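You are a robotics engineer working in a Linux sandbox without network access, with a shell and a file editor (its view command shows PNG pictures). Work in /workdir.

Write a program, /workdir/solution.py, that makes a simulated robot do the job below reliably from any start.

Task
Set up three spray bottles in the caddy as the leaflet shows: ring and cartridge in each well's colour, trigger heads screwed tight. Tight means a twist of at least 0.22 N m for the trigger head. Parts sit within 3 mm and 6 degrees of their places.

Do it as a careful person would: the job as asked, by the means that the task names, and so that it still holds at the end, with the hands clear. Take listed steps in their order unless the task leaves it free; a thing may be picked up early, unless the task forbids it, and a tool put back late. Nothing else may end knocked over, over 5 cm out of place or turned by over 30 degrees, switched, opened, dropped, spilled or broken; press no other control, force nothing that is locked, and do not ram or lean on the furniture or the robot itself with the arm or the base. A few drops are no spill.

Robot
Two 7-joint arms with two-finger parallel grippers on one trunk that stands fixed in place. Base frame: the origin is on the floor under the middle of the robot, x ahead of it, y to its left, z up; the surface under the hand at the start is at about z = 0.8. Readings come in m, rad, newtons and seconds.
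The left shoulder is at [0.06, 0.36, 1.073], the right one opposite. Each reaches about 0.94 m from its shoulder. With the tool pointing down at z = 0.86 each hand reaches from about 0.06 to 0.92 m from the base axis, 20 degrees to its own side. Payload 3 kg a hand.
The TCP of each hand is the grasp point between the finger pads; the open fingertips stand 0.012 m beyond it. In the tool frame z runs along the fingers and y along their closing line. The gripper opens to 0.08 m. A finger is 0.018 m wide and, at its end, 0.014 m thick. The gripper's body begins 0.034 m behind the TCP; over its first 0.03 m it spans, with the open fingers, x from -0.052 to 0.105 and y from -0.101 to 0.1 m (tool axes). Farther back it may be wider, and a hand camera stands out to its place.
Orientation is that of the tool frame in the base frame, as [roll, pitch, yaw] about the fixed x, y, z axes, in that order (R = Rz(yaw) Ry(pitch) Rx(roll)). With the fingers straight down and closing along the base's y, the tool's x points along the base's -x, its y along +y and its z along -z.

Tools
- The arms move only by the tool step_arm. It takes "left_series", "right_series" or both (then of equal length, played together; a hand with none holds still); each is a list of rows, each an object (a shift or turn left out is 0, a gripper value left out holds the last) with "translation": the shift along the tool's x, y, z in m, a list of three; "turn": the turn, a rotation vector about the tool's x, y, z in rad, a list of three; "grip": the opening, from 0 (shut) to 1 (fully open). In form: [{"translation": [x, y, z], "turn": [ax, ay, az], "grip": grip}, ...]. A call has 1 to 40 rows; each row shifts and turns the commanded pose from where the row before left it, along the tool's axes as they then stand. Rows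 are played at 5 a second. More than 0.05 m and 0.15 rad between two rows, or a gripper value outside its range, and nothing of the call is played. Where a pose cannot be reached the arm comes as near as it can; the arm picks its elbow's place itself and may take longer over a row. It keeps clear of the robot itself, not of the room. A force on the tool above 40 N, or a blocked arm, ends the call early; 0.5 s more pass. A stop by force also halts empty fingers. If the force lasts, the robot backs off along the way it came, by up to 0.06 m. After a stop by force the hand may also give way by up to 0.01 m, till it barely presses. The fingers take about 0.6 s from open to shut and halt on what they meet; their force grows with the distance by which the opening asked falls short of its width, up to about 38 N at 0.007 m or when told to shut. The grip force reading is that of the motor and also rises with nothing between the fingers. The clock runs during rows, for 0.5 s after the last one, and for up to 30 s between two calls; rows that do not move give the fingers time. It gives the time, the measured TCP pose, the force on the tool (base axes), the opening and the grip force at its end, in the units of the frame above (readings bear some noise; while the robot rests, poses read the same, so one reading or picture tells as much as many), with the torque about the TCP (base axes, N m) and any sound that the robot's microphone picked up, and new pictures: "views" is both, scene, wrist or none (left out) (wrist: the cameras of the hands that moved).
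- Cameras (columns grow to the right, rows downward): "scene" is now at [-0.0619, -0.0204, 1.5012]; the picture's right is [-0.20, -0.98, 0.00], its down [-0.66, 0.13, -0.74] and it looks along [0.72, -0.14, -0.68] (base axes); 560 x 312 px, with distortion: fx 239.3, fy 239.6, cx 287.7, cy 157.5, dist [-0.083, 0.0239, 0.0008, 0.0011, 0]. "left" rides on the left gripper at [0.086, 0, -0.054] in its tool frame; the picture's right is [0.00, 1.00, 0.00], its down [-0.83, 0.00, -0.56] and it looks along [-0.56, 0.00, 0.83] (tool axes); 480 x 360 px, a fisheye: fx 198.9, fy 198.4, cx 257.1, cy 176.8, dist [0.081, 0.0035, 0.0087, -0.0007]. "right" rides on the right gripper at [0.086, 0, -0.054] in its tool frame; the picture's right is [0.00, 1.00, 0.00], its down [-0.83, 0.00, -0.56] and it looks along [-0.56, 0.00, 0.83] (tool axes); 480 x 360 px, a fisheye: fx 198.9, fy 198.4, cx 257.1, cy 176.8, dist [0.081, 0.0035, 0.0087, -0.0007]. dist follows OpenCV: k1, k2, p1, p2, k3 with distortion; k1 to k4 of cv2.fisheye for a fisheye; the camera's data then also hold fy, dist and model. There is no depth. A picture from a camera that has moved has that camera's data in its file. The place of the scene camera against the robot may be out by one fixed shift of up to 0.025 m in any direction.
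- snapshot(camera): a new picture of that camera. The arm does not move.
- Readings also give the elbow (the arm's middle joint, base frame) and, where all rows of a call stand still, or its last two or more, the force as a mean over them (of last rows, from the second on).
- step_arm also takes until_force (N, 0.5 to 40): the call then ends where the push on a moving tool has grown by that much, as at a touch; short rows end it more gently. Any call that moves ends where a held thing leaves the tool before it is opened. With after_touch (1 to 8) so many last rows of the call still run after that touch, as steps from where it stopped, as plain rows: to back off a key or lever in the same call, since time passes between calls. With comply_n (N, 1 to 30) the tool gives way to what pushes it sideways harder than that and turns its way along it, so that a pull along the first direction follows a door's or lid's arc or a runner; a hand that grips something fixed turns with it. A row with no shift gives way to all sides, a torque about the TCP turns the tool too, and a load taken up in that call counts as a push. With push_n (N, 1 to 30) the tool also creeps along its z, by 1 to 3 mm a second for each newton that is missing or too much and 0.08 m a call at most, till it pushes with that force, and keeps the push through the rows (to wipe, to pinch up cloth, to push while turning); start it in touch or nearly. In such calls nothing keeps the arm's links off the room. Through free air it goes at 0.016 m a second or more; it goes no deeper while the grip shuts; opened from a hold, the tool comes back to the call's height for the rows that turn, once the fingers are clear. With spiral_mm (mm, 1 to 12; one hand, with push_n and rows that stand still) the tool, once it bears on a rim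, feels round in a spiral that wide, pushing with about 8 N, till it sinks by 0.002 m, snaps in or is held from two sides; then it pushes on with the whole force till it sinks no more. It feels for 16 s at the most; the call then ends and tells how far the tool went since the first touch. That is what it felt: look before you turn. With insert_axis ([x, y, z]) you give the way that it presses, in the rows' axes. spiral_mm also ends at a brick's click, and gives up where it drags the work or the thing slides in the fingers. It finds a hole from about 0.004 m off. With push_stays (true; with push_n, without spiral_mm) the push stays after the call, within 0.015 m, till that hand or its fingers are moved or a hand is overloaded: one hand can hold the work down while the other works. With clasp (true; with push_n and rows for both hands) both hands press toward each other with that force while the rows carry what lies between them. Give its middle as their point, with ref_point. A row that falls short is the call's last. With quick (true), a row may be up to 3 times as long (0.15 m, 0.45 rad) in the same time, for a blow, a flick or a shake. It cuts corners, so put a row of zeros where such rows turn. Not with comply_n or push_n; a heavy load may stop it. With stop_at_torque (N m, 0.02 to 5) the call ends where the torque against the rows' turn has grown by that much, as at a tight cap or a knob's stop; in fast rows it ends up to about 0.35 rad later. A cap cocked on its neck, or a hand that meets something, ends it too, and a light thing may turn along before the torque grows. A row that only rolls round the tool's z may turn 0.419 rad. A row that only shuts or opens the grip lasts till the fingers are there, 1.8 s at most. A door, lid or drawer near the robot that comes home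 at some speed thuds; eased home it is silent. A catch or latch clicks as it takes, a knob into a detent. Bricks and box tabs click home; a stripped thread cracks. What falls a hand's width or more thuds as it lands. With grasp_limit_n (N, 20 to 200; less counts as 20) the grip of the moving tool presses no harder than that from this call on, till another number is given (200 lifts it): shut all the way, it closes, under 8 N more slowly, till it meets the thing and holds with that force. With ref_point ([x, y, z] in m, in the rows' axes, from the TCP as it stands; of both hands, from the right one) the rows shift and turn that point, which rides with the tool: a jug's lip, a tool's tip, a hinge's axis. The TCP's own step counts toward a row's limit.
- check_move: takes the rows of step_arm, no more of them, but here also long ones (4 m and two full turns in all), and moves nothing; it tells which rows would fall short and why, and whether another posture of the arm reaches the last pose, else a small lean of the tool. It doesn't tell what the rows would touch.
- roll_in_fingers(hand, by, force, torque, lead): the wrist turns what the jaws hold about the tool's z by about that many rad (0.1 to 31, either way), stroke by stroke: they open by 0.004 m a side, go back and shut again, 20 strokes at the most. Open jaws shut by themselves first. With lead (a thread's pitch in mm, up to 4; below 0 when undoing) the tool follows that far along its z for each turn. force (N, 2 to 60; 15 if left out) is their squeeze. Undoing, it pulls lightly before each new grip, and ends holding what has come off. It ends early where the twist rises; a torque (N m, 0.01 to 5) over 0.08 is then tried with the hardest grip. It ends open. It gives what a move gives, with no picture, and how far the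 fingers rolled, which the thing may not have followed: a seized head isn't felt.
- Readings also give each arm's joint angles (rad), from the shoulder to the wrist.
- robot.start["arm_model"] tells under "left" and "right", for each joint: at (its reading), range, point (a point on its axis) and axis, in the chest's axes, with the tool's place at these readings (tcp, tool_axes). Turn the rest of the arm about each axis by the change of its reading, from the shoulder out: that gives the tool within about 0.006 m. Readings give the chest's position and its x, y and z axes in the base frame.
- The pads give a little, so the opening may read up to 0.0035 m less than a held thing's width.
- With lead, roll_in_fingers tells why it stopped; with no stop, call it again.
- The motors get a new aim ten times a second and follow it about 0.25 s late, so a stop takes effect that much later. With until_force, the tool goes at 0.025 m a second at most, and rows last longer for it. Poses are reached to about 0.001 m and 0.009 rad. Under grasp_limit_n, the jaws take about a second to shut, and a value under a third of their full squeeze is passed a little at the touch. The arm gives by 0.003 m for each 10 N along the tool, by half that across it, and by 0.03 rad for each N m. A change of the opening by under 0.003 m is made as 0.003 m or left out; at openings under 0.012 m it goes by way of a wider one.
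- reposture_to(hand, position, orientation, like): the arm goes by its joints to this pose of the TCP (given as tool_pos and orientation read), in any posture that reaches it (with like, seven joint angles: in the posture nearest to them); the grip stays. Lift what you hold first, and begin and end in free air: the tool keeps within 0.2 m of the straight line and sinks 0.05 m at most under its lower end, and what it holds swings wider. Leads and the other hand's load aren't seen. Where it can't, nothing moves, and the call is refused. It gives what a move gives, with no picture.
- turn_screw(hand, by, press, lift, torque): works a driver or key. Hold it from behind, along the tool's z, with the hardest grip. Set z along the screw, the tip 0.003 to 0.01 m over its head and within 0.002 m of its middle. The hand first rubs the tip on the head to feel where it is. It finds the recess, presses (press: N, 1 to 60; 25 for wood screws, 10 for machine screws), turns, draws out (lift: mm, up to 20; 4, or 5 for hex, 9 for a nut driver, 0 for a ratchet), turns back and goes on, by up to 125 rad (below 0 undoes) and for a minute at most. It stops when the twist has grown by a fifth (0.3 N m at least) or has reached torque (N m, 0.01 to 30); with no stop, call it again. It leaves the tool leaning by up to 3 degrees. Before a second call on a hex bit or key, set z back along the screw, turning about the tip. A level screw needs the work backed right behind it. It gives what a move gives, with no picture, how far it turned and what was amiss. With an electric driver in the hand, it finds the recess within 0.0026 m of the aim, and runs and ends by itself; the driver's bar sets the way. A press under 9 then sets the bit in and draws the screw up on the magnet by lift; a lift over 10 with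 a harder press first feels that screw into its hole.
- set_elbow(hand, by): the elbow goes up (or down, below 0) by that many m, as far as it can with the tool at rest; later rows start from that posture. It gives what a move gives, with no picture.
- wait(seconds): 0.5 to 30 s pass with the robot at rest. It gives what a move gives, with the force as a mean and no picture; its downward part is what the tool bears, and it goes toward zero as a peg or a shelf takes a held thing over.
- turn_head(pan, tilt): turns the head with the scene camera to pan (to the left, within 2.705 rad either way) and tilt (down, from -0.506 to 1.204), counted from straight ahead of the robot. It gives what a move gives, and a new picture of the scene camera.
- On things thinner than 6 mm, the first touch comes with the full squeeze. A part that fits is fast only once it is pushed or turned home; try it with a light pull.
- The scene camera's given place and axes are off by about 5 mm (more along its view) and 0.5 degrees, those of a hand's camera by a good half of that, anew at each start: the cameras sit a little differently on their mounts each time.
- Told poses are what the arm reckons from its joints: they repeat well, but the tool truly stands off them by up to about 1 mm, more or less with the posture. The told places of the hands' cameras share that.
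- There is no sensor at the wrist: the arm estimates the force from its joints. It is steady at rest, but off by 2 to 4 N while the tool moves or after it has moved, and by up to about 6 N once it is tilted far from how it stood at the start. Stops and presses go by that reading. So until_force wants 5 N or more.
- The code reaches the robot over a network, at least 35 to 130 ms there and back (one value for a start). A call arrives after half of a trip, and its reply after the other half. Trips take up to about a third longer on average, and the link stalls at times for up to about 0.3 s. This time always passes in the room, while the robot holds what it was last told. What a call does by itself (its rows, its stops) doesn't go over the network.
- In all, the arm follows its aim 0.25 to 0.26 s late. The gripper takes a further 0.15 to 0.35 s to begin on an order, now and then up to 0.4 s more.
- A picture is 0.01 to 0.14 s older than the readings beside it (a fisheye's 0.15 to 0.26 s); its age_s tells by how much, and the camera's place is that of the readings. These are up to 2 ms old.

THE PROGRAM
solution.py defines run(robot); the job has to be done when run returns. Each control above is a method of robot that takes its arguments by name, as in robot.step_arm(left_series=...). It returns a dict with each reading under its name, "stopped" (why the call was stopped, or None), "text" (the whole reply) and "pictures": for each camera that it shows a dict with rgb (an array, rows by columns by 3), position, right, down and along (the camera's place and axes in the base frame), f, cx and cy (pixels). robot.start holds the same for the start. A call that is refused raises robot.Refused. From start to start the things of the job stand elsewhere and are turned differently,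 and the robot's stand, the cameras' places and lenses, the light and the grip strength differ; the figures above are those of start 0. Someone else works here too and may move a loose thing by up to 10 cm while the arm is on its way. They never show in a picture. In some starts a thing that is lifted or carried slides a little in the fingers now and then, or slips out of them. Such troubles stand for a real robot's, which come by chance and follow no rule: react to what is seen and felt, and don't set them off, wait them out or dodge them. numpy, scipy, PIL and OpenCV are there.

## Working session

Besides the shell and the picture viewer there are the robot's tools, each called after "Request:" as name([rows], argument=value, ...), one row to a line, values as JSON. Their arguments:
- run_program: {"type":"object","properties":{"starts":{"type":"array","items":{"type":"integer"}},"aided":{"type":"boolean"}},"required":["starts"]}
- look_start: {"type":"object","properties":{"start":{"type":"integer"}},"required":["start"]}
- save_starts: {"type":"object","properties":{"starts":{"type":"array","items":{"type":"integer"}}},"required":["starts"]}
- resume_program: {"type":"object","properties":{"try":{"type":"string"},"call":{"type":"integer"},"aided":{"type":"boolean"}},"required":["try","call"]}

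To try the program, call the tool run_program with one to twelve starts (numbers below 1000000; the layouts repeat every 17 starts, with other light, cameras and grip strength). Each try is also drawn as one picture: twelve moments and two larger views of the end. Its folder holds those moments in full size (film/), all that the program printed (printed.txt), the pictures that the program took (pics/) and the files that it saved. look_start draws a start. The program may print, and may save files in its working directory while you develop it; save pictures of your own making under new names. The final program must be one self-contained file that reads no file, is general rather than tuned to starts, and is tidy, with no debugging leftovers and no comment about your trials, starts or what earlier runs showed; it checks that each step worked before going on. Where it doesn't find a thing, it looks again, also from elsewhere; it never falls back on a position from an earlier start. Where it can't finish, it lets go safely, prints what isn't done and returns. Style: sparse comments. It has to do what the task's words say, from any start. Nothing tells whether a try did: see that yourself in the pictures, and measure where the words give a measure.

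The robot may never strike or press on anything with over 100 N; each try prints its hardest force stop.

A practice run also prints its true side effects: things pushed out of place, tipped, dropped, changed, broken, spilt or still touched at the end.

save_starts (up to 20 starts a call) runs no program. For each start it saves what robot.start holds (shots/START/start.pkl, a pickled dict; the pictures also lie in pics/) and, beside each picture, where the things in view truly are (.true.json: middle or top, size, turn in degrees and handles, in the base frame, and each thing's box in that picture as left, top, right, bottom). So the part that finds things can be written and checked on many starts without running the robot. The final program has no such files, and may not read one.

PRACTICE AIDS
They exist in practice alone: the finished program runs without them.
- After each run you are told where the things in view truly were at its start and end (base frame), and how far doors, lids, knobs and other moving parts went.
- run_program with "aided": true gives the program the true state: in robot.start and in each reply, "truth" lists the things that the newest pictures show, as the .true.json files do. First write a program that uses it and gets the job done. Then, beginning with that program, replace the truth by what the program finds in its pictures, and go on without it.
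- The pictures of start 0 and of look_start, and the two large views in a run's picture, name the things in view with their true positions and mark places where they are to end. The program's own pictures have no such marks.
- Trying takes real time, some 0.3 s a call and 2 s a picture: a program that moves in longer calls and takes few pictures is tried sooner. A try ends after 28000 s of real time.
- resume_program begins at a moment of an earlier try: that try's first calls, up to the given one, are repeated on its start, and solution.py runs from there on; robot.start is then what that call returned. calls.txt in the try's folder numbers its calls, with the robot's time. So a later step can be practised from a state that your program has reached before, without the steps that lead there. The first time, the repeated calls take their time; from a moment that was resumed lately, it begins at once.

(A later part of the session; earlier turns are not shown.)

```bash
cd /workdir; cat src/i_job.py
```

```text
# ---------------------------------------------------------------- the job

IN_HAND = np.array([0.4 * MM, 0.15 * MM, 3 * MM, 0.1 * DEG, 0.3 * DEG, 0.15 * DEG])
SWUNG = np.array([0.01 * MM, 0.01 * MM, 0.01 * MM, 1 * DEG, 1 * DEG, 1 * DEG])
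COLLAR_ON = 24 * MM  # above its seat; from there on the thread may catch, and a head would lift its bottle
EASY = 24
TIGHT = 0.42
PATIENCE = 10  # troubles in a row, with no part set up between them


def sighted_tube(view, grip):
    """The tube of a held head, swung about the grip till its end lies where the view shows it."""
    guesses, across = [], unit(np.cross(Y, grip[:3, 2]))
    for ahead, aside in itertools.product((0, -1.5, 1.5), (0, -1, 1)):
        guess = Body("tube", view.tool @ turn(Y, ahead * DEG) @ turn(across, aside * DEG) @ grip)
        fit([guess], [view], SWUNG, FINE, frame=view.tool)
        guess.score = support(guess, [view]) - 0.02 * abs(ahead) - 0.02 * abs(aside)
        guesses.append(guess)
    return max(guesses, key=lambda guess: guess.score)


class Job(Scout):
    def __init__(self, robot):
        super().__init__(robot)
        self.focus = None  # where to look again after trouble
        self.clear = set()  # parts that the bottles will not shut in
        self.tried = []  # places at which the part in the hand was to be put down

    def progress(self):
        wells = self.scene.wells if self.scene else []
        return sum(len(well.parts) - well.unsure for well in wells) if wells else -1

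    def run(self):
        troubles, best, doubt = 0, -1, False
        while troubles < PATIENCE and (doubt or self.progress() < len(NAMES)):
            try:
                self.step(doubt)
                doubt = False
            except Exception as trouble:
                print(f"Trying again: {trouble}.")
                troubles, doubt = troubles + 1, True
            if not doubt and self.progress() > best:
                troubles, best = 0, self.progress()
        self.finish()

    def step(self, doubt):
        if self.progress() < 0:
            self.survey()
        elif doubt:
            self.recover()
        elif self.held():
            self.deliver()
        elif unsure := [well for well in self.scene.wells if well.unsure]:
            self.make_fast(unsure[0])
        else:
            self.take(self.choose())

    def recover(self):
        if self.held() and self.plan.body in self.scene.seated():
            self.release()
        elif self.held() and not self.holding():
            self.grip, self.focus = None, self.rig.tool(self.plan.arm)[:3, 3]
        for arm in [arm for arm in self.arms if self.rig.tool(arm)[2, 3] < MAT + 0.22]:
            if not any(self.withdraw(arm) for _ in range(2)) and self.load(arm) is not None:
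                self.focus = self.rig.tool(arm)[:3, 3]
                self.let_go()
        if self.held():
            if self.plan.goal.kind == "well":
                self.follow_caddy(self.plan.arm)
            return
        point, self.focus = self.focus, None
        if point is not None:
            self.review(point)
        if point is None or self.scene.missing():
            self.review()

    def finish(self):
        for step in (self.put_away, self.let_go, lambda: self.park(self.arms[0]), lambda: self.park(self.arms[1])):
            try:
                step()
            except Exception as trouble:
                print(f"While finishing: {trouble}.")
        if self.progress() < 0:
            print("Not done: the caddy was not found, so nothing is set up.")
            return
        undone = [f"{kind} of the {well.colour} well" for kind in PARTS for well in self.scene.wells
                  if kind not in well.parts or well.unsure and kind == well.top.kind]
        print(f"Not done: {', '.join(undone)}." if undone else "All three bottles are set up.")

    def put_away(self):
        if self.held() and self.plan.body in self.scene.seated():
            self.release()
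        elif self.held() and self.holding():
            self.replan(onward=False)
            self.put_down()

    def let_go(self):
        """Sets a part that is still in the hand down on whatever is under it."""
        if self.held() and self.holding():
            arm, T = self.plan.arm, self.rig.tool(self.plan.arm)
            self.rig.slide(arm, [shift(Z, MAT - T[2, 3]) @ T], until_force=7)
            self.rig.grip(arm, self.plan.opening)
            self.grip = None
            self.withdraw(arm)

    # Choosing the next move

    def choose(self):
        scene, kind = self.scene, self.scene.stage()
        self.focus = None
        if kind == "bottle":
            shut_in = [body for body in scene.loose if body.kind != kind and not self.stays_in_reach(body)]
            plan = first(map(self.aside, shut_in)) or first(map(self.unblock, shut_in))
            if plan:
                return plan
        bodies = [body for body in scene.loose if body.kind == kind]
        bodies = list(filter(standing, bodies)) or bodies
        plan = cheapest(self.direct(body, scene.world(body)) for body in bodies)
        if not plan or plan.cost > EASY:
            plan = cheapest([plan] + [self.aside(body) for body in bodies if not standing(body)])
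        plan = plan or first(map(self.unblock, bodies))
        if not plan:
            raise Trouble(f"no {kind} is in reach" if bodies else f"a {kind} is missing")
        return plan

    def direct(self, body, world):
        goals = self.scene.goal_for(self.arms, world, body).variants()
        return cheapest(plan_move(self.arms, world, body, goal) for goal in goals)

    def graspable(self, body, world):
        holds = rough_holds(self.arms, world, body, False)
        return any(reach(arm, world, body.T[None], holds, holds.cost)[0].min(initial=np.inf) < 7 for arm in self.arms)

    def stays_in_reach(self, body):
        if body not in self.clear and not body.moves:
            later = self.scene.later(body)
            plan = self.direct(body, later)
            if not (plan and plan.cost < EASY or self.graspable(body, later)):
                return False
        self.clear.add(body)
        return True

    def aside(self, body, avoid=()):
        """A plan that moves the body to a better place on the mat."""
        if body.moves > 2:
            return None
        world, goal = self.scene.world(body), self.scene.layby_for(self.arms, body, avoid)
        plan = plan_move(self.arms, world, body, goal)
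        if goal and (not plan or plan.cost > goal.cost.min() + 9):
            holds = rough_holds(self.arms, world, body)
            plan = cheapest([plan, first(plan_move(self.arms, world, body, goal, holds) for goal in goal.variants())])
        if plan:
            plan.cost += 6 * body.moves
        return plan

    def unblock(self, body):
        """A plan that moves away a neighbour which keeps the hand from the body."""
        others = sorted((other for other in self.scene.loose if other is not body and not standing(other)),
                        key=lambda other: np.linalg.norm(other.centre - body.centre))
        around = body.centre + MM * lathe((50, 0), (100, 0), sides=16)
        for count in range(1, min(len(others), 3) + 1):
            if self.graspable(body, self.scene.world(body, *others[:count])):
                return first(self.aside(other, [around]) for other in others[count - 1::-1])
        return None

    # Taking a part

    def holding(self):
        return self.rig.width(self.plan.arm) > 1 * MM

    def take(self, plan):
        self.grasp(plan)
        self.scene.loose.remove(plan.body)
        if not standing(plan.body):
            self.rise(plan.arm)
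            return
        T = shift(Z, LIFT) @ self.rig.tool(plan.arm)
        for _ in range(2):
            self.rig.slide(plan.arm, [T], until_force=12)
            if apart(self.rig.tool(plan.arm), T)[0] < 6 * MM:
                return
        raise Trouble("the head does not come out of its stand")

    def grasp(self, plan):
        rig, arm, body = self.rig, plan.arm, plan.body
        self.plan, self.focus, self.tried, body.T = plan, body.centre, [], plan.pick
        body.failed.append(body.T @ plan.hold)
        way, gap = way_out(arm, self.scene.world(body), body.T @ plan.hold, plan.opening, part=body.skin)
        step, force = (2.5 * MM, 7) if gap < 5 * MM else (5 * MM, 10)
        self.travel(arm, way[-1], plan.q_pick)
        rig.grip(arm, plan.opening)
        self.aim(body, rig.look(arm), plan.rough)
        way = inv(plan.pick) @ [*way[-2::-1], plan.pick @ plan.hold]
        if apart(way[0], plan.hold)[0] > 45 * MM:
            if rig.slide(arm, body.T @ way[:1], step, until_force=force):
                raise Trouble(f"something is in the way above the {body.name}")
            self.aim(body, rig.look(arm), plan.rough)
        T = body.T @ plan.hold
        if rig.slide(arm, body.T @ way, step, until_force=force) and apart(rig.tool(arm), T)[0] > 2.5 * MM:
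            raise Trouble(f"the hand met something on its way to the {body.name}")
        short = (inv(rig.tool(arm)) @ T)[:3, 3] * (1, 0, 1)
        rig.shut(arm)
        if abs(rig.width(arm) - plan.width + 1.5 * MM) > min(6 * MM, 0.6 * plan.width) or apart(rig.tool(arm), T)[0] > 5 * MM:
            rig.grip(arm, plan.opening)
            raise Trouble(f"the fingers missed the {body.name}")
        self.grip, body.failed = pose(short) @ inv(plan.shut), []

    def aim(self, body, view, rough):
        """Corrects the pose of the part that the hand is about to take; a rough hold has little room for that."""
        if in_view(body, [view], [self.scene.board] + self.scene.bodies(body)) < 0.3:
            return
        slack = FLAT * (1, 1, 1, 1, 1, 1 if SPINS[body.kind] <= 4 or lean(body.T) > 10 * DEG else 0.001)
        T = self.track(body, [view], slack, 0.75 if standing(body) else 1)
        moved = np.inf if T is None else np.linalg.norm(body.at(T).centre - body.centre)
        if moved > (4 if rough else 12) * MM or apart(T, body.T)[1] > 8 * DEG:
            raise Trouble(f"the {body.name} is no longer where it was")
        body.T = shift(unit(body.at(T).centre - body.centre), max(moved - 1.5 * MM, 0)) @ body.T if rough else T

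    def withdraw(self, arm):
        """Gets the hand, with what it holds, out into the open; tells whether nothing stopped it."""
        way, gap = way_out(arm, self.scene.world(), self.rig.tool(arm), self.rig.width(arm), self.load(arm))
        return not self.rig.slide(arm, way, 2.5 * MM if gap < 2 * MM else 5 * MM, until_force=10)

    def rise(self, arm):
        if not self.withdraw(arm) or self.held() and not self.holding():
            raise Trouble(f"the {arm.side} hand was stopped or lost its part on the way up")

    # Putting it down

    def replan(self, onward):
        """Plans anew where to put the part in the hand: on to its goal, else somewhere safe."""
        scene, old, body = self.scene, self.plan, self.plan.body
        world, hold = scene.world(), inv(self.grip)[None]
        holds = Holds(hold, hold, np.array([old.width]), np.array([old.opening]), np.zeros(1), old.rough)
        goals = [scene.goal_for(self.arms, world, body)] if onward else []
        avoid = [carry(T, body.shape.skin) for T in self.tried]
        goals.append(scene.post_goal(self.arms, world) if standing(body) else scene.layby_for(self.arms, body, avoid))
        for variants in (goal.variants() for goal in goals if goal):
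            goal, cost, q = min(((goal, *reach(old.arm, world, goal.poses, holds, goal.cost[:, None], goal.hover))
                                 for goal in variants), key=lambda option: option[1].min())
            if np.isfinite(cost.min()):
                old.goal, old.place, old.q_place = goal, goal.poses[cost.argmin()], q[cost.argmin(), 0]
                return
        old.goal, old.place, old.q_place = Goal("mat", [body.T], SAG[body.kind] + 10 * MM), body.T, old.q_pick

    def deliver(self):
        if self.tried:
            self.replan(onward=len(self.tried) < 4 and not self.plan.rough and self.plan.goal.kind != "mat")
        self.put_down()

    def put_down(self):
        rig, scene, plan = self.rig, self.scene, self.plan
        self.tried.append(plan.place)
        arm, body, goal = plan.arm, plan.body, plan.goal
        self.focus = carry(plan.place, body.shape.centre)
        self.travel(arm, goal.hover @ plan.place @ inv(self.grip), plan.q_place)
        home = self.lower(plan)
        if goal.kind == "well":
            well = scene.well_at(plan.place)
            body.T, well.turn_left = plan.place if body.kind == "head" else well.seat(body.kind), THREAD_TURN
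            well.put(body, not home or body.kind == "head")
            if body.kind == "head" and lean(self.grip) > 176 * DEG:
                self.screw(well)
            home = not well.unsure
        else:
            body.T, body.moves = shift(Z, -goal.drop) @ plan.place, body.moves + (goal.kind == "mat")
            scene.loose.append(body)
        self.release()
        if home:
            self.confirm(body, goal.kind == "well", rig.look(arm))

    def release(self):
        self.grip = None
        self.rig.play(self.plan.arm, [{"grip": float(self.plan.opening / Rig.SPAN)}, {}])
        self.rise(self.plan.arm)

    def confirm(self, body, seated, view):
        T = self.track(body, [view], SEATED if seated and body.kind != "head" else FLAT, 0.75)
        body.T = body.T if T is None else T
        if not self.sits(body, [view]) if seated else T is None:
            raise Trouble(f"the {body.name} is not where it was put")

    def make_fast(self, well):
        """Screws the well's head tight, or presses its top part down, which frees one that hangs cocked."""
        body, rig = well.top, self.rig
        self.focus = body.centre
        plan = plan_move(self.arms, self.scene.world(*well.parts.values()), body, Goal("well", alike_poses(body), 0),
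                         FASTENINGS[body.kind])
        if not plan:
            raise Trouble(f"the {body.name} in the {well.colour} well is out of reach")
        if body.kind == "head":
            self.grasp(plan)
            self.screw(well)
            self.release()
        else:
            T = plan.pick @ plan.hold
            self.travel(plan.arm, shift(Z, HOVER) @ T, plan.q_pick)
            rig.grip(plan.arm, plan.opening)
            rig.slide(plan.arm, [shift(Z, 40 * MM) @ T, T], (5 * MM, 2 * MM), until_force=10)
            well.unsure = apart(rig.tool(plan.arm), T)[0] > 3 * MM
            self.rise(plan.arm)
        if well.unsure:
            raise Trouble(f"the {body.name} does not go down to its seat")
        self.confirm(body, True, rig.look(plan.arm))

    def seen_grip(self, view, by_tube=False):
        """The held part's pose in the tool frame as the view shows it; it may have slid and swung."""
        plan, head = self.plan, self.plan.body.kind == "head"
        downs = [np.arctan2(-T[2, 0], -T[2, 2]) for T in (view.tool, plan.pick @ plan.hold)]
        downs = downs[:1 + (abs(downs[0] - downs[1]) > 30 * DEG)]
        swings = range(-28, 29, 7) if head else (-12, -6, 0, 6, 12) if len(downs) > 1 else [0]
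        guesses = []
        for down, slide, swing in itertools.product(downs, range(0, 16 if head else 11, 5), swings):
            frame = view.tool @ turn(Y, down)
            guess = Body("held head" if head else plan.body.name,
                         frame @ shift(Z, slide * MM) @ turn(Y, swing * DEG - down) @ self.grip)
            fit([guess], [view], IN_HAND * ((2.5, 1, 1, 1, 10, 1) if head else 1), (6, 4, 2.5, 1.5), frame=frame)
            if not any(within(guess.T, other.T, 1 * MM, 0.5 * DEG) for other in guesses):
                distance, angle = apart(inv(view.tool) @ guess.T @ inv(self.grip), pose())
                guess.score = support(guess, [view], within=1.5) - 0.005 * distance / MM - 0.004 * angle / DEG
                guesses.append(guess)
        guesses = [guess for guess in sorted(guesses, key=lambda guess: -guess.score)[:4] if guess.score > 0.38]
        for guess in guesses if by_tube else ():
            tube = sighted_tube(view, inv(view.tool) @ guess.T)
            guess.T, guess.score = tube.T if tube.score > 0.45 else guess.T, guess.score + 0.5 * tube.score
        return inv(view.tool) @ max(guesses, key=lambda guess: guess.score).T if guesses else self.grip

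    def anchored(self, plan, view):
        """The place of the plan, corrected by where the view shows what takes the part."""
        scene = self.scene
        if plan.goal.kind == "mat":
            return plan.place
        if apart(scene.well_at(plan.place).seat(plan.body.kind), plan.place)[0] > 40 * MM:
            post = self.sighted(Body("post", pose(np.r_[plan.place[:2, 3], MAT])), [view], SEATED, scene.board)
            return pose(np.r_[post.T[:2, 3], plan.place[2, 3]], plan.place[:3, :3]) if post.score > 0.5 else plan.place
        blind = in_view(scene.caddy, [view], scene.seated()) < 0.15
        T = scene.caddy.T if blind else self.track(scene.caddy, [view], FLAT * 0.2)
        if T is None:
            raise Trouble("the caddy is no longer where it was")
        place = T @ inv(scene.caddy.T) @ plan.place
        scene.move_caddy(T)
        well = scene.well_at(place)
        if not well.top:
            return place
        seen = self.sighted(well.top, [view], SEATED)
        if seen.score > 0.35:
            change = shift((seen.centre - well.top.centre) * (1, 1, 0), 1)
            place = change @ place
            for part in well.parts.values():
                part.T = change @ part.T
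        return place

    def lower(self, plan):
        """Lowers the part into its place and tells whether it got all the way; after a miss it tries a little off."""
        rig, arm, goal, body, planned = self.rig, plan.arm, plan.goal, plan.body, self.grip
        for missed, off in enumerate((0, 0, 2, -2)):
            view = rig.look(arm)
            if not self.holding():
                raise Trouble(f"the {body.name} slipped out of the fingers")
            if goal.kind != "mat" and (body.kind == "head" or missed and body.shape.opaque):
                self.grip = self.seen_grip(view, body.kind == "head")
            if apart(self.grip, planned)[1] > 8 * DEG:
                raise Trouble(f"the {body.name} has swung in the fingers")
            plan.place = self.anchored(plan, view)
            T = plan.place @ inv(self.grip)
            self.enter(plan, T, shift(unit(np.cross(T[:3, 1], Z)), off * MM))
            left = (rig.tool(arm) - T)[2, 3]
            if goal.kind == "mat" and left < goal.mouth + 5 * MM or body.kind == "head" and left < COLLAR_ON:
                return True
            if body.kind != "head" and left < goal.mouth - 4 * MM:
                return left < 4 * MM
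            clear = shift(Z, max(goal.mouth - left, 0) + 12 * MM) @ rig.tool(arm)
            rig.slide(arm, [clear, goal.hover @ T], 15 * MM)
        raise Trouble(f"the {body.name} does not go into its place")

    def enter(self, plan, T, off):
        """Feels its way down to the pose, slowly through the mouth."""
        def descend(heights, steps, force, aside=pose()):
            return not rig.slide(arm, aside @ shift(Z, MM * np.array(heights)) @ T, MM * np.array(steps), until_force=force)

        def straight():
            return descend([mouth - 30], 3, 9) and apart(self.seen_grip(rig.look(arm)), self.grip)[1] < 6 * DEG

        rig, arm, head = self.rig, plan.arm, plan.body.kind == "head"
        mouth, slip = plan.goal.mouth / MM, 5 if head else SAG[plan.body.kind] / MM
        if plan.goal.kind == "mat":
            descend((mouth, -2), (5, 3), 7)
        elif (descend((mouth + 25, mouth + slip), 5, 10, off) and descend([mouth - 6 - 4 * head], 1 + slip / 10, 7, off)
              and (not head or straight())):
            descend((20, -0.5), (5, 2.5), 11)
            if head and plan.goal.kind == "well" and 4 * MM < (rig.tool(arm) - T)[2, 3] < COLLAR_ON:
                rig.play(arm, [{}] * 3, push_n=10, spiral_mm=3, insert_axis=(-T[2, :3]).tolist())

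    # Screwing a head on

    def regrip(self, arm, height):
        """Lets go of the head, turns the hand back by half a turn above it, and takes it again at the height."""
        now = self.rig.tool(arm)[2, 3]
        rows = [{"grip": 0.5}, {}, {}] + [{"translation": [0, 0, (now - height - 34 * MM) / 2]}] * 2 + [{}]
        rows += [{"turn": [0, 0, -np.pi / 8]}] * 8 + [{}] + [{"translation": [0, 0, 34 * MM / 3]}] * 3 + [{}]
        if self.rig.play(arm, rows):
            raise Trouble("the hand met something while turning back over the head")
        self.rig.shut(arm)
        self.grip = turn(Z, np.pi) @ self.grip

    def twist(self, arm, angle, step, **options):
        """Turns the head clockwise under a light push; tells how far it went and whether it was stopped."""
        joint, R, count = self.rig.joints(arm)[6], self.rig.tool(arm)[:3, :3], int(angle / step) + 1
        stopped = self.rig.play(arm, [{"turn": [0, 0, angle / count]}] * count, push_n=10, **options)
        about = self.rig.joints(arm)[6] - joint
        return about + wrap(heading(R.T @ self.rig.tool(arm)[:3, 0]) - about), stopped

    def tighten(self, arm):
        """Turns on in small steps while the twist grows; tells whether it got tight."""
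        for step in range(6):
            self.rig.play(arm, [{"turn": [0, 0, 1.7 * DEG]}, {}, {}], push_n=10)
            torque = self.rig.read(arm, "torque")[2]
            if torque > TIGHT or torque < 0.1 * step:
                return torque > TIGHT
        return False

    def screw(self, well):
        """Screws the head in the hand tight, quickly for as long as it is known to have some way to go."""
        rig, arm = self.rig, self.plan.arm
        seat, end = well.seat("head")[2, 3] + CROWN, min(well.turn_left, 0) - THREAD_TURN
        while well.turn_left > end and self.holding():
            room, quick = arm.high[6] - 0.13 - rig.joints(arm)[6], well.turn_left - 38 * DEG
            if room < (0.15 if quick > 0.1 else 0.8):
                self.regrip(arm, seat + THREAD_TRAVEL * max(well.turn_left / THREAD_TURN, 0))
                continue
            angle, step = (min(room, quick), 0.2) if quick > 0.1 else (min(room - 0.3, 1.5), 0.05)
            gone, stopped = self.twist(arm, angle, step, stop_at_torque=0.3)
            well.turn_left -= max(gone, 0.05)
            if stopped and self.tighten(arm):
                well.top.T, well.unsure = well.seat("head"), False
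                return
        raise Trouble("the head does not get tight")


def run(robot):
    Job(robot).run()
```

```bash
cd /workdir; cat src/h_eyes.py src/g_scene.py
```

```text
# ---------------------------------------------------------------- getting about and looking

# Board frame: where the hands look from (x, y, height over the mat, yaw in degrees).
SURVEY = {"right": ((0.02, 0, 0.25, 180), (0, -0.22, 0.25, 90), (-0.05, 0, 0.25, 0), (-0.03, -0.3, 0.25, 0),
                    (0, -0.27, 0.25, -90)),
          "left": ((-0.07, 0.36, 0.3, 90), (0.02, 0.3, 0.3, 180), (-0.12, 0.42, 0.3, 0), (-0.08, 0.08, 0.25, -20),
                   (-0.02, 0.2, 0.27, -90))}
SEATED = np.array([2 * MM, 2 * MM, 0.1 * MM, 0.05 * DEG, 0.05 * DEG, 0.1 * DEG])


class Scout:
    """Moves the hands clear of what is known, and keeps the scene up to date."""

    def __init__(self, robot):
        self.rig = Rig(robot)
        self.arms = self.rig.arms
        self.scene, self.askew = None, itertools.cycle((0, 0, -35, 35))
        self.plan = self.grip = None  # the plan under way, and the pose of its part in the tool frame

    def held(self):
        return [] if self.grip is None else [self.plan.body]

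    def load(self, arm, swings=(0,)):
        """Points of what the arm carries, in the tool frame, swung about the pads by each of the angles."""
        if self.grip is not None and arm is self.plan.arm:
            grips = turn(Y, DEG * np.array(swings)) @ self.grip
            return carry(grips, self.plan.body.shape.skin[::len(swings)]).reshape(-1, 3)
        return None

    def go(self, arm, T, q):
        begin, stops = self.rig.joints(arm), [q]
        if self.scene:
            load = self.load(arm, (0, -20, 20, -45, 45) if self.rig.width(arm) < 6 * MM else (0, -2, 2))
            stops = route(arm, self.scene.world(), begin, q, self.rig.width(arm), load)
        if not stops:
            raise Trouble(f"there is no clear way for the {arm.side} arm")
        for via in stops[:-1]:
            self.rig.swing(arm, via)
        self.rig.swing(arm, q, T)

    def park(self, arm):
        if not within(self.rig.tool(arm), arm.parked, 20 * MM, 0.2):
            self.go(arm, arm.parked, arm.parked_joints)

    def travel(self, arm, T, near):
        """Takes the tool to the pose, in a posture near the given one, with the other arm out of the way."""
        for other in self.arms:
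            if other is not arm:
                self.park(other)
        q, error = arm.inverse(T[None], near[None], 15, 0)
        if error[0] > 3 * MM:
            raise Trouble(f"the {arm.side} arm does not reach the place")
        self.go(arm, T, q[0])

    def view_from(self, arms, place, yaw):
        """Looks down from the place, higher or leaning where it has to. Gives a list of one view or none."""
        for higher, tilt, arm in itertools.product((0, 0.07), (0, 12, 24, 36), arms):
            sideways = unit(np.cross(place - arm.shoulder, Z))
            T = pose(place + higher * Z) @ turn(sideways, tilt * DEG) @ turn(Z, yaw) @ DOWN
            q, strain = arm.solve(T[None])
            if not np.isfinite(strain[0]) or arm.spare_reach(T[None])[0] < 10 * MM:
                continue
            if self.scene:
                world = self.scene.world()
                if min(world.gaps(T[None], Rig.SPAN)[0], world.arm_gaps(arm, q)[0]) < 15 * MM:
                    continue
            self.travel(arm, T, q[0])
            return [self.rig.look(arm)]
        return []

    def views_around(self, point):
        arms = sorted(self.arms, key=lambda arm: abs(arm.shoulder[1] - point[1]))
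        return [view for yaw in np.array((-90, 0, 90, 180)) * DEG for view in self.view_from(
            arms, np.r_[point[:2] - 0.04 * np.array([np.cos(yaw), np.sin(yaw)]), MAT + 0.21], yaw)]

    def views_all_over(self):
        board, askew = self.scene.board.T, next(self.askew)
        arms = sorted(self.arms, key=lambda arm: self.rig.tool(arm)[0, 3], reverse=True)
        return [view for arm in arms for *place, yaw in SURVEY[arm.side] for view in self.view_from(
            [arm], carry(board, np.array(place)), heading(board[:3, 0]) + (yaw + askew) * DEG)]

    def find_caddy(self):
        for arm in self.arms:
            self.rig.slide(arm, [shift(Z, max(1.18 - self.rig.tool(arm)[2, 3], 0)) @ self.rig.tool(arm)])
        for y in (-0.18, 0.05, -0.35):
            caddy, views = Body("caddy", pose((0.6, y, MAT))), self.view_from(self.arms, np.array([0.58, y, 1.22]), 0)
            if views and locate(caddy, views, yaws=range(-90, 90, 4), anew=True):
                return caddy
        raise Trouble("the caddy is not to be seen")

    def survey(self):
        """Finds the caddy, the board, the leaflet and the parts, and corrects the cameras' mounts."""
        caddy = self.find_caddy()
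        board = Body("board", pose(caddy.T[:3, 3] + 35 * MM * X))
        scene = self.scene = Scene(board, caddy)
        views = self.views_all_over()
        pads = [pad_view(own) for arm in self.arms if (own := [view for view in views if view.mount is arm.mount])]
        fit([caddy, board], views, FLAT, pad_views=pads)
        if not (locate(caddy, views) and locate(board, views, [caddy], range(-8, 9, 2))):
            raise Trouble("the caddy and its board are not seen well enough")
        fit([caddy, board], views, FLAT, FINE, pad_views=pads)
        for view in views:
            view.mask()
        colours = read_labels(caddy, nearest_views(caddy, views))
        if not colours:
            raise Trouble("the labels of the wells cannot be read")
        scene.wells = [Well(caddy, place, colour) for place, colour in zip(WELLS, colours)]
        leaflet = locate_leaflet(board, [view for view in views if view.mount is self.arms[1].mount])
        if leaflet.score > 0.45:
            scene.fixed, scene.zones = [caddy, leaflet], []
        self.find_parts(views)

    def find_parts(self, views, around=None):
        """Searches the views for the missing parts, and takes a closer look at doubtful places."""
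        def sift(near):
            found, guesses = search(scene.missing(), views, [scene.board] + scene.bodies(), scene.board, near)
            scene.loose += found
            return guesses

        scene, visited = self.scene, []
        for place in scene.free_posts():
            scene.loose += self.upright_head(place, views) if scene.stage() == "head" else []
        if scene.missing():
            for guess in sift(around):
                if (len(visited) < (4 if around is None else 0) and guess.name in scene.missing()
                        and all(np.linalg.norm(guess.centre - point) > 0.1 for point in visited)):
                    visited.append(guess.centre)
                    views = views + self.views_around(guess.centre)
                    sift(guess.centre)

    def review(self, around=None):
        """Looks again around a point, or all over, and brings the scene up to date."""
        scene = self.scene
        views = self.views_all_over() if around is None else self.views_around(around)

        def in_sight(body, reach):
            return nearest_views(body, views) and (around is None or np.linalg.norm((body.centre - around)[:2]) < reach)

        caddy, board = scene.caddy.at(scene.caddy.T), scene.board.at(scene.board.T)
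        if in_sight(caddy, 0.25):
            if not locate(caddy, views, scene.bodies(scene.caddy)):
                raise Trouble("the caddy is not to be seen")
            scene.move_caddy(caddy.T)
        if locate(board, views, scene.bodies(), ()):
            scene.board.T = board.T
        for body in [body for body in scene.loose if in_sight(body, 0.17)]:
            settle(body, views, [scene.board] + scene.bodies(body))
            polish(body, views, [scene.board] + scene.bodies(body))
            if body.score < body.shape.enough:
                scene.loose.remove(body)
        for well in scene.wells:
            if in_sight(Body("bottle", well.seat("bottle")), 0.17):
                self.check_well(well, views)
        self.find_parts(views, around)

    def follow_caddy(self, arm):
        """Finds the caddy again with the hand that holds a part."""
        caddy, views = self.scene.caddy.at(self.scene.caddy.T), [self.rig.look(arm)]
        for yaw in (0, 180, 90, None):
            if locate(caddy, views, self.scene.bodies(self.scene.caddy)):
                self.scene.move_caddy(caddy.T)
                return
            if yaw is not None:
                views += self.view_from([arm], caddy.T[:3, 3] + 0.34 * Z, yaw * DEG)

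    def upright_head(self, place, views):
        """A missing head that the views show upright at the place, in a list of one or none."""
        if "head" not in self.scene.missing():
            return []
        others = [self.scene.board] + self.scene.bodies()
        guesses = [Body("head", T) for T in spun([place], 36)]
        near = nearest_views(guesses[0], views)
        guesses.sort(key=lambda guess: -support(guess, near, others, 2))
        for guess in guesses[:3]:
            settle(guess, views, others)
        head = max(guesses, key=lambda guess: guess.score)
        return [head] if head.score > 0.4 and standing(head) and apart(head.T, place)[0] < 25 * MM else []

    def sighted(self, body, views, slack, whole=None):
        """A copy of the body, which may be part of a whole, fitted to the views from where it was."""
        others = [other for other in [self.scene.board] + self.scene.bodies() if other not in (body, whole)]
        others += [held.at(views[0].tool @ self.grip) for held in self.held()]
        seen = body.at(body.T)
        fit([seen], views, slack, COARSE, others)
        seen.score = support(seen, views, others)
        return seen

    def track(self, body, views, slack=FLAT, share=1.0):
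        """The body's corrected pose, or None if the views do not show it."""
        seen = self.sighted(body, views, slack)
        return seen.T if seen.score > share * body.shape.enough else None

    def sits(self, body, views):
        """Whether the views show the part on its seat."""
        def tones(view, tone, *profile):
            uv = view.project(carry(body.T, MM * lathe(*profile)))[:, None]
            return sample(view.tones[..., :4], uv)[:, 0, CHANNEL[tone]] * sample(view.valid, uv)[:, 0]

        if body.kind == "ring":
            return any(np.percentile(tones(view, body.name.split()[0], (19.5, 10)), 70) > 0.25 for view in views)
        if body.kind == "cartridge":  # a dark hole in a light flange
            return any(tones(view, "white", (0, 47), (1.5, 47), (3, 47)).min()
                       < 0.55 * np.percentile(tones(view, "white", (9.5, 48.8)), 20) for view in views)
        T = self.track(body, views, SEATED if body.kind == "bottle" else FLAT, 0.8) if views else None
        return T is not None and apart(T, body.T)[0] < 4 * MM

    def check_well(self, well, views):
        """Takes the well's top part off the record if it is not there, and puts a missing one on it that is."""
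        if "head" in well.parts and well.unsure:
            del well.parts["head"]
            well.unsure = False
        if self.scene.stage() == "head" and "head" not in well.parts:
            for head in self.upright_head(shift(Z, THREAD_TRAVEL) @ well.seat("head"), views):
                well.put(head, True)
        if "head" in well.parts:
            return
        if well.top and not self.sits(well.top, nearest_views(well.top, views)):
            del well.parts[well.top.kind]
            well.unsure = False
        kind = PARTS[len(well.parts)]
        body = Body(well.name(kind), well.seat(kind))
        if kind != "head" and body.name in self.scene.missing() and self.sits(body, nearest_views(body, views)):
            well.put(body, True)


# ---------------------------------------------------------------- what is where

NAMES = ["bottle"] * 3 + ["head"] * 3 + [f"{colour} {kind}" for kind in ("ring", "cartridge") for colour in COLOURS]
SEAT = {"bottle": 4 * MM, "ring": 86.4 * MM, "cartridge": 70.2 * MM, "head": 9 * MM}
MOUTH = {"bottle": 37 * MM, "ring": 30 * MM, "cartridge": 32 * MM, "head": 105 * MM, "post": 110.5 * MM}
THREAD_TURN, THREAD_TRAVEL = 619 * DEG, 5 * MM  # of a head, from the first touch till it is tight
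CARTRIDGE_DROP = 14 * MM
LEAFLET_SIDE = [(-0.25, 0.25), (0.4, 1), (-1, 0.26)]


class Well:
    """A well of the caddy, its colour, and the parts that sit in it."""

    def __init__(self, caddy, place, colour):
        self.caddy, self.place, self.colour, self.parts = caddy, place, colour, {}
        self.unsure = False  # the top part has yet to be pressed home or screwed tight
        self.turn_left = 0.0  # the least that its head has yet to be turned

    def seat(self, kind):
        T = self.caddy.T @ pose(self.place * (MM, MM, 0) + SEAT["bottle"] * Z)
        if "bottle" in self.parts:
            T[:3, 3] = self.parts["bottle"].T[:3, 3]
        return T if kind == "bottle" else T @ shift(Z, SEAT[kind]) @ turn(Z, np.pi * (kind == "head"))

    @property
    def top(self):
        return list(self.parts.values())[-1] if self.parts else None

    def put(self, body, unsure):
        self.parts[body.kind], self.unsure = body, unsure

    def name(self, kind):
        return f"{self.colour} {kind}" if kind in ("ring", "cartridge") else kind


class Scene:
    def __init__(self, board, caddy):
        self.board, self.caddy = board, caddy
        self.fixed, self.loose, self.wells, self.zones = [caddy], [], [], [LEAFLET_SIDE]

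    def seated(self):
        return [part for well in self.wells for part in well.parts.values()]

    def bodies(self, *but):
        return [body for body in self.fixed + self.seated() + self.loose if body not in but]

    def missing(self):
        names = list(NAMES)
        for body in self.seated() + self.loose:
            names.remove(body.name)
        return names

    def stage(self):
        """The kind of part whose turn it is, or None when all are in."""
        return next((kind for kind in PARTS if any(kind not in well.parts for well in self.wells)), None)

    def move_caddy(self, T):
        change = T @ inv(self.caddy.T)
        for body in [self.caddy] + self.seated():
            body.T = change @ body.T

    def world(self, *but):
        return World(self.board, self.bodies(*but), self.zones)

    def later(self, body):
        """The world as it will be when it is the body's turn."""
        if body.kind == self.stage():
            return self.world(body)
        stage = PARTS.index(body.kind)
        filled = [Body(well.name(kind), well.seat(kind)) for well in self.wells for kind in PARTS[:stage]]
        waiting = [other for other in self.loose if other is not body and PARTS.index(other.kind) >= stage]
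        return World(self.board, self.fixed + filled + waiting, self.zones)

    def free_posts(self):
        """The poses of a head in each of the posts that hold none."""
        poses = [self.board.T @ pose(post * MM + 4 * MM * Z) for post in POSTS]
        return [T for T in poses if all(apart(T, body.T)[0] > 30 * MM for body in filter(standing, self.loose))]

    def post_goal(self, arms, world):
        """The free posts from which a head can then be taken from above, or None."""
        poses, holds = spun(self.free_posts(), 24), HOLDS["standing head"]
        cost = np.min([reach(arm, world, poses, holds, holds.cost, shift(Z, LIFT), 240)[0].min(1) for arm in arms], 0)
        return Goal("post", poses, MOUTH["post"], cost, -40 * MM * self.board.T[:3, 0]) if cost.min() < np.inf else None

    def goal_for(self, arms, world, body):
        """Where the body has to go next. A lying head is stood in a post first, so that it ends facing the labels."""
        wells = [well for well in self.wells if well.name(body.kind) == body.name and body.kind not in well.parts]
        if body.kind != "head":
            poses = [well.seat(body.kind) @ shift(Z, CARTRIDGE_DROP * (body.kind == "cartridge")) for well in wells]
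            return Goal("well", spun(poses, SPINS[body.kind]), MOUTH[body.kind])
        unscrewed = shift(Z, THREAD_TRAVEL) @ turn(Z, THREAD_TURN)
        poses = spun([well.seat("head") @ unscrewed for well in wells], 24)
        cost = [0.02 * abs(well.place[1]) + 60 * bool(turned) for well in wells for turned in range(24)]
        goal = Goal("well", poses, MOUTH["head"], cost, 50 * MM * self.board.T[:3, 0])
        return goal if standing(body) else self.post_goal(arms, world) or goal

    def layby_for(self, arms, body, avoid=()):
        later = self.later(body)
        others = np.vstack([np.empty((0, 3)), *avoid])
        return layby(arms, self.board, self.world(body), later, body, self.goal_for(arms, later, body), others)

    def well_at(self, T):
        return min(self.wells, key=lambda well: np.linalg.norm((well.seat("bottle") - T)[:2, 3]))
```

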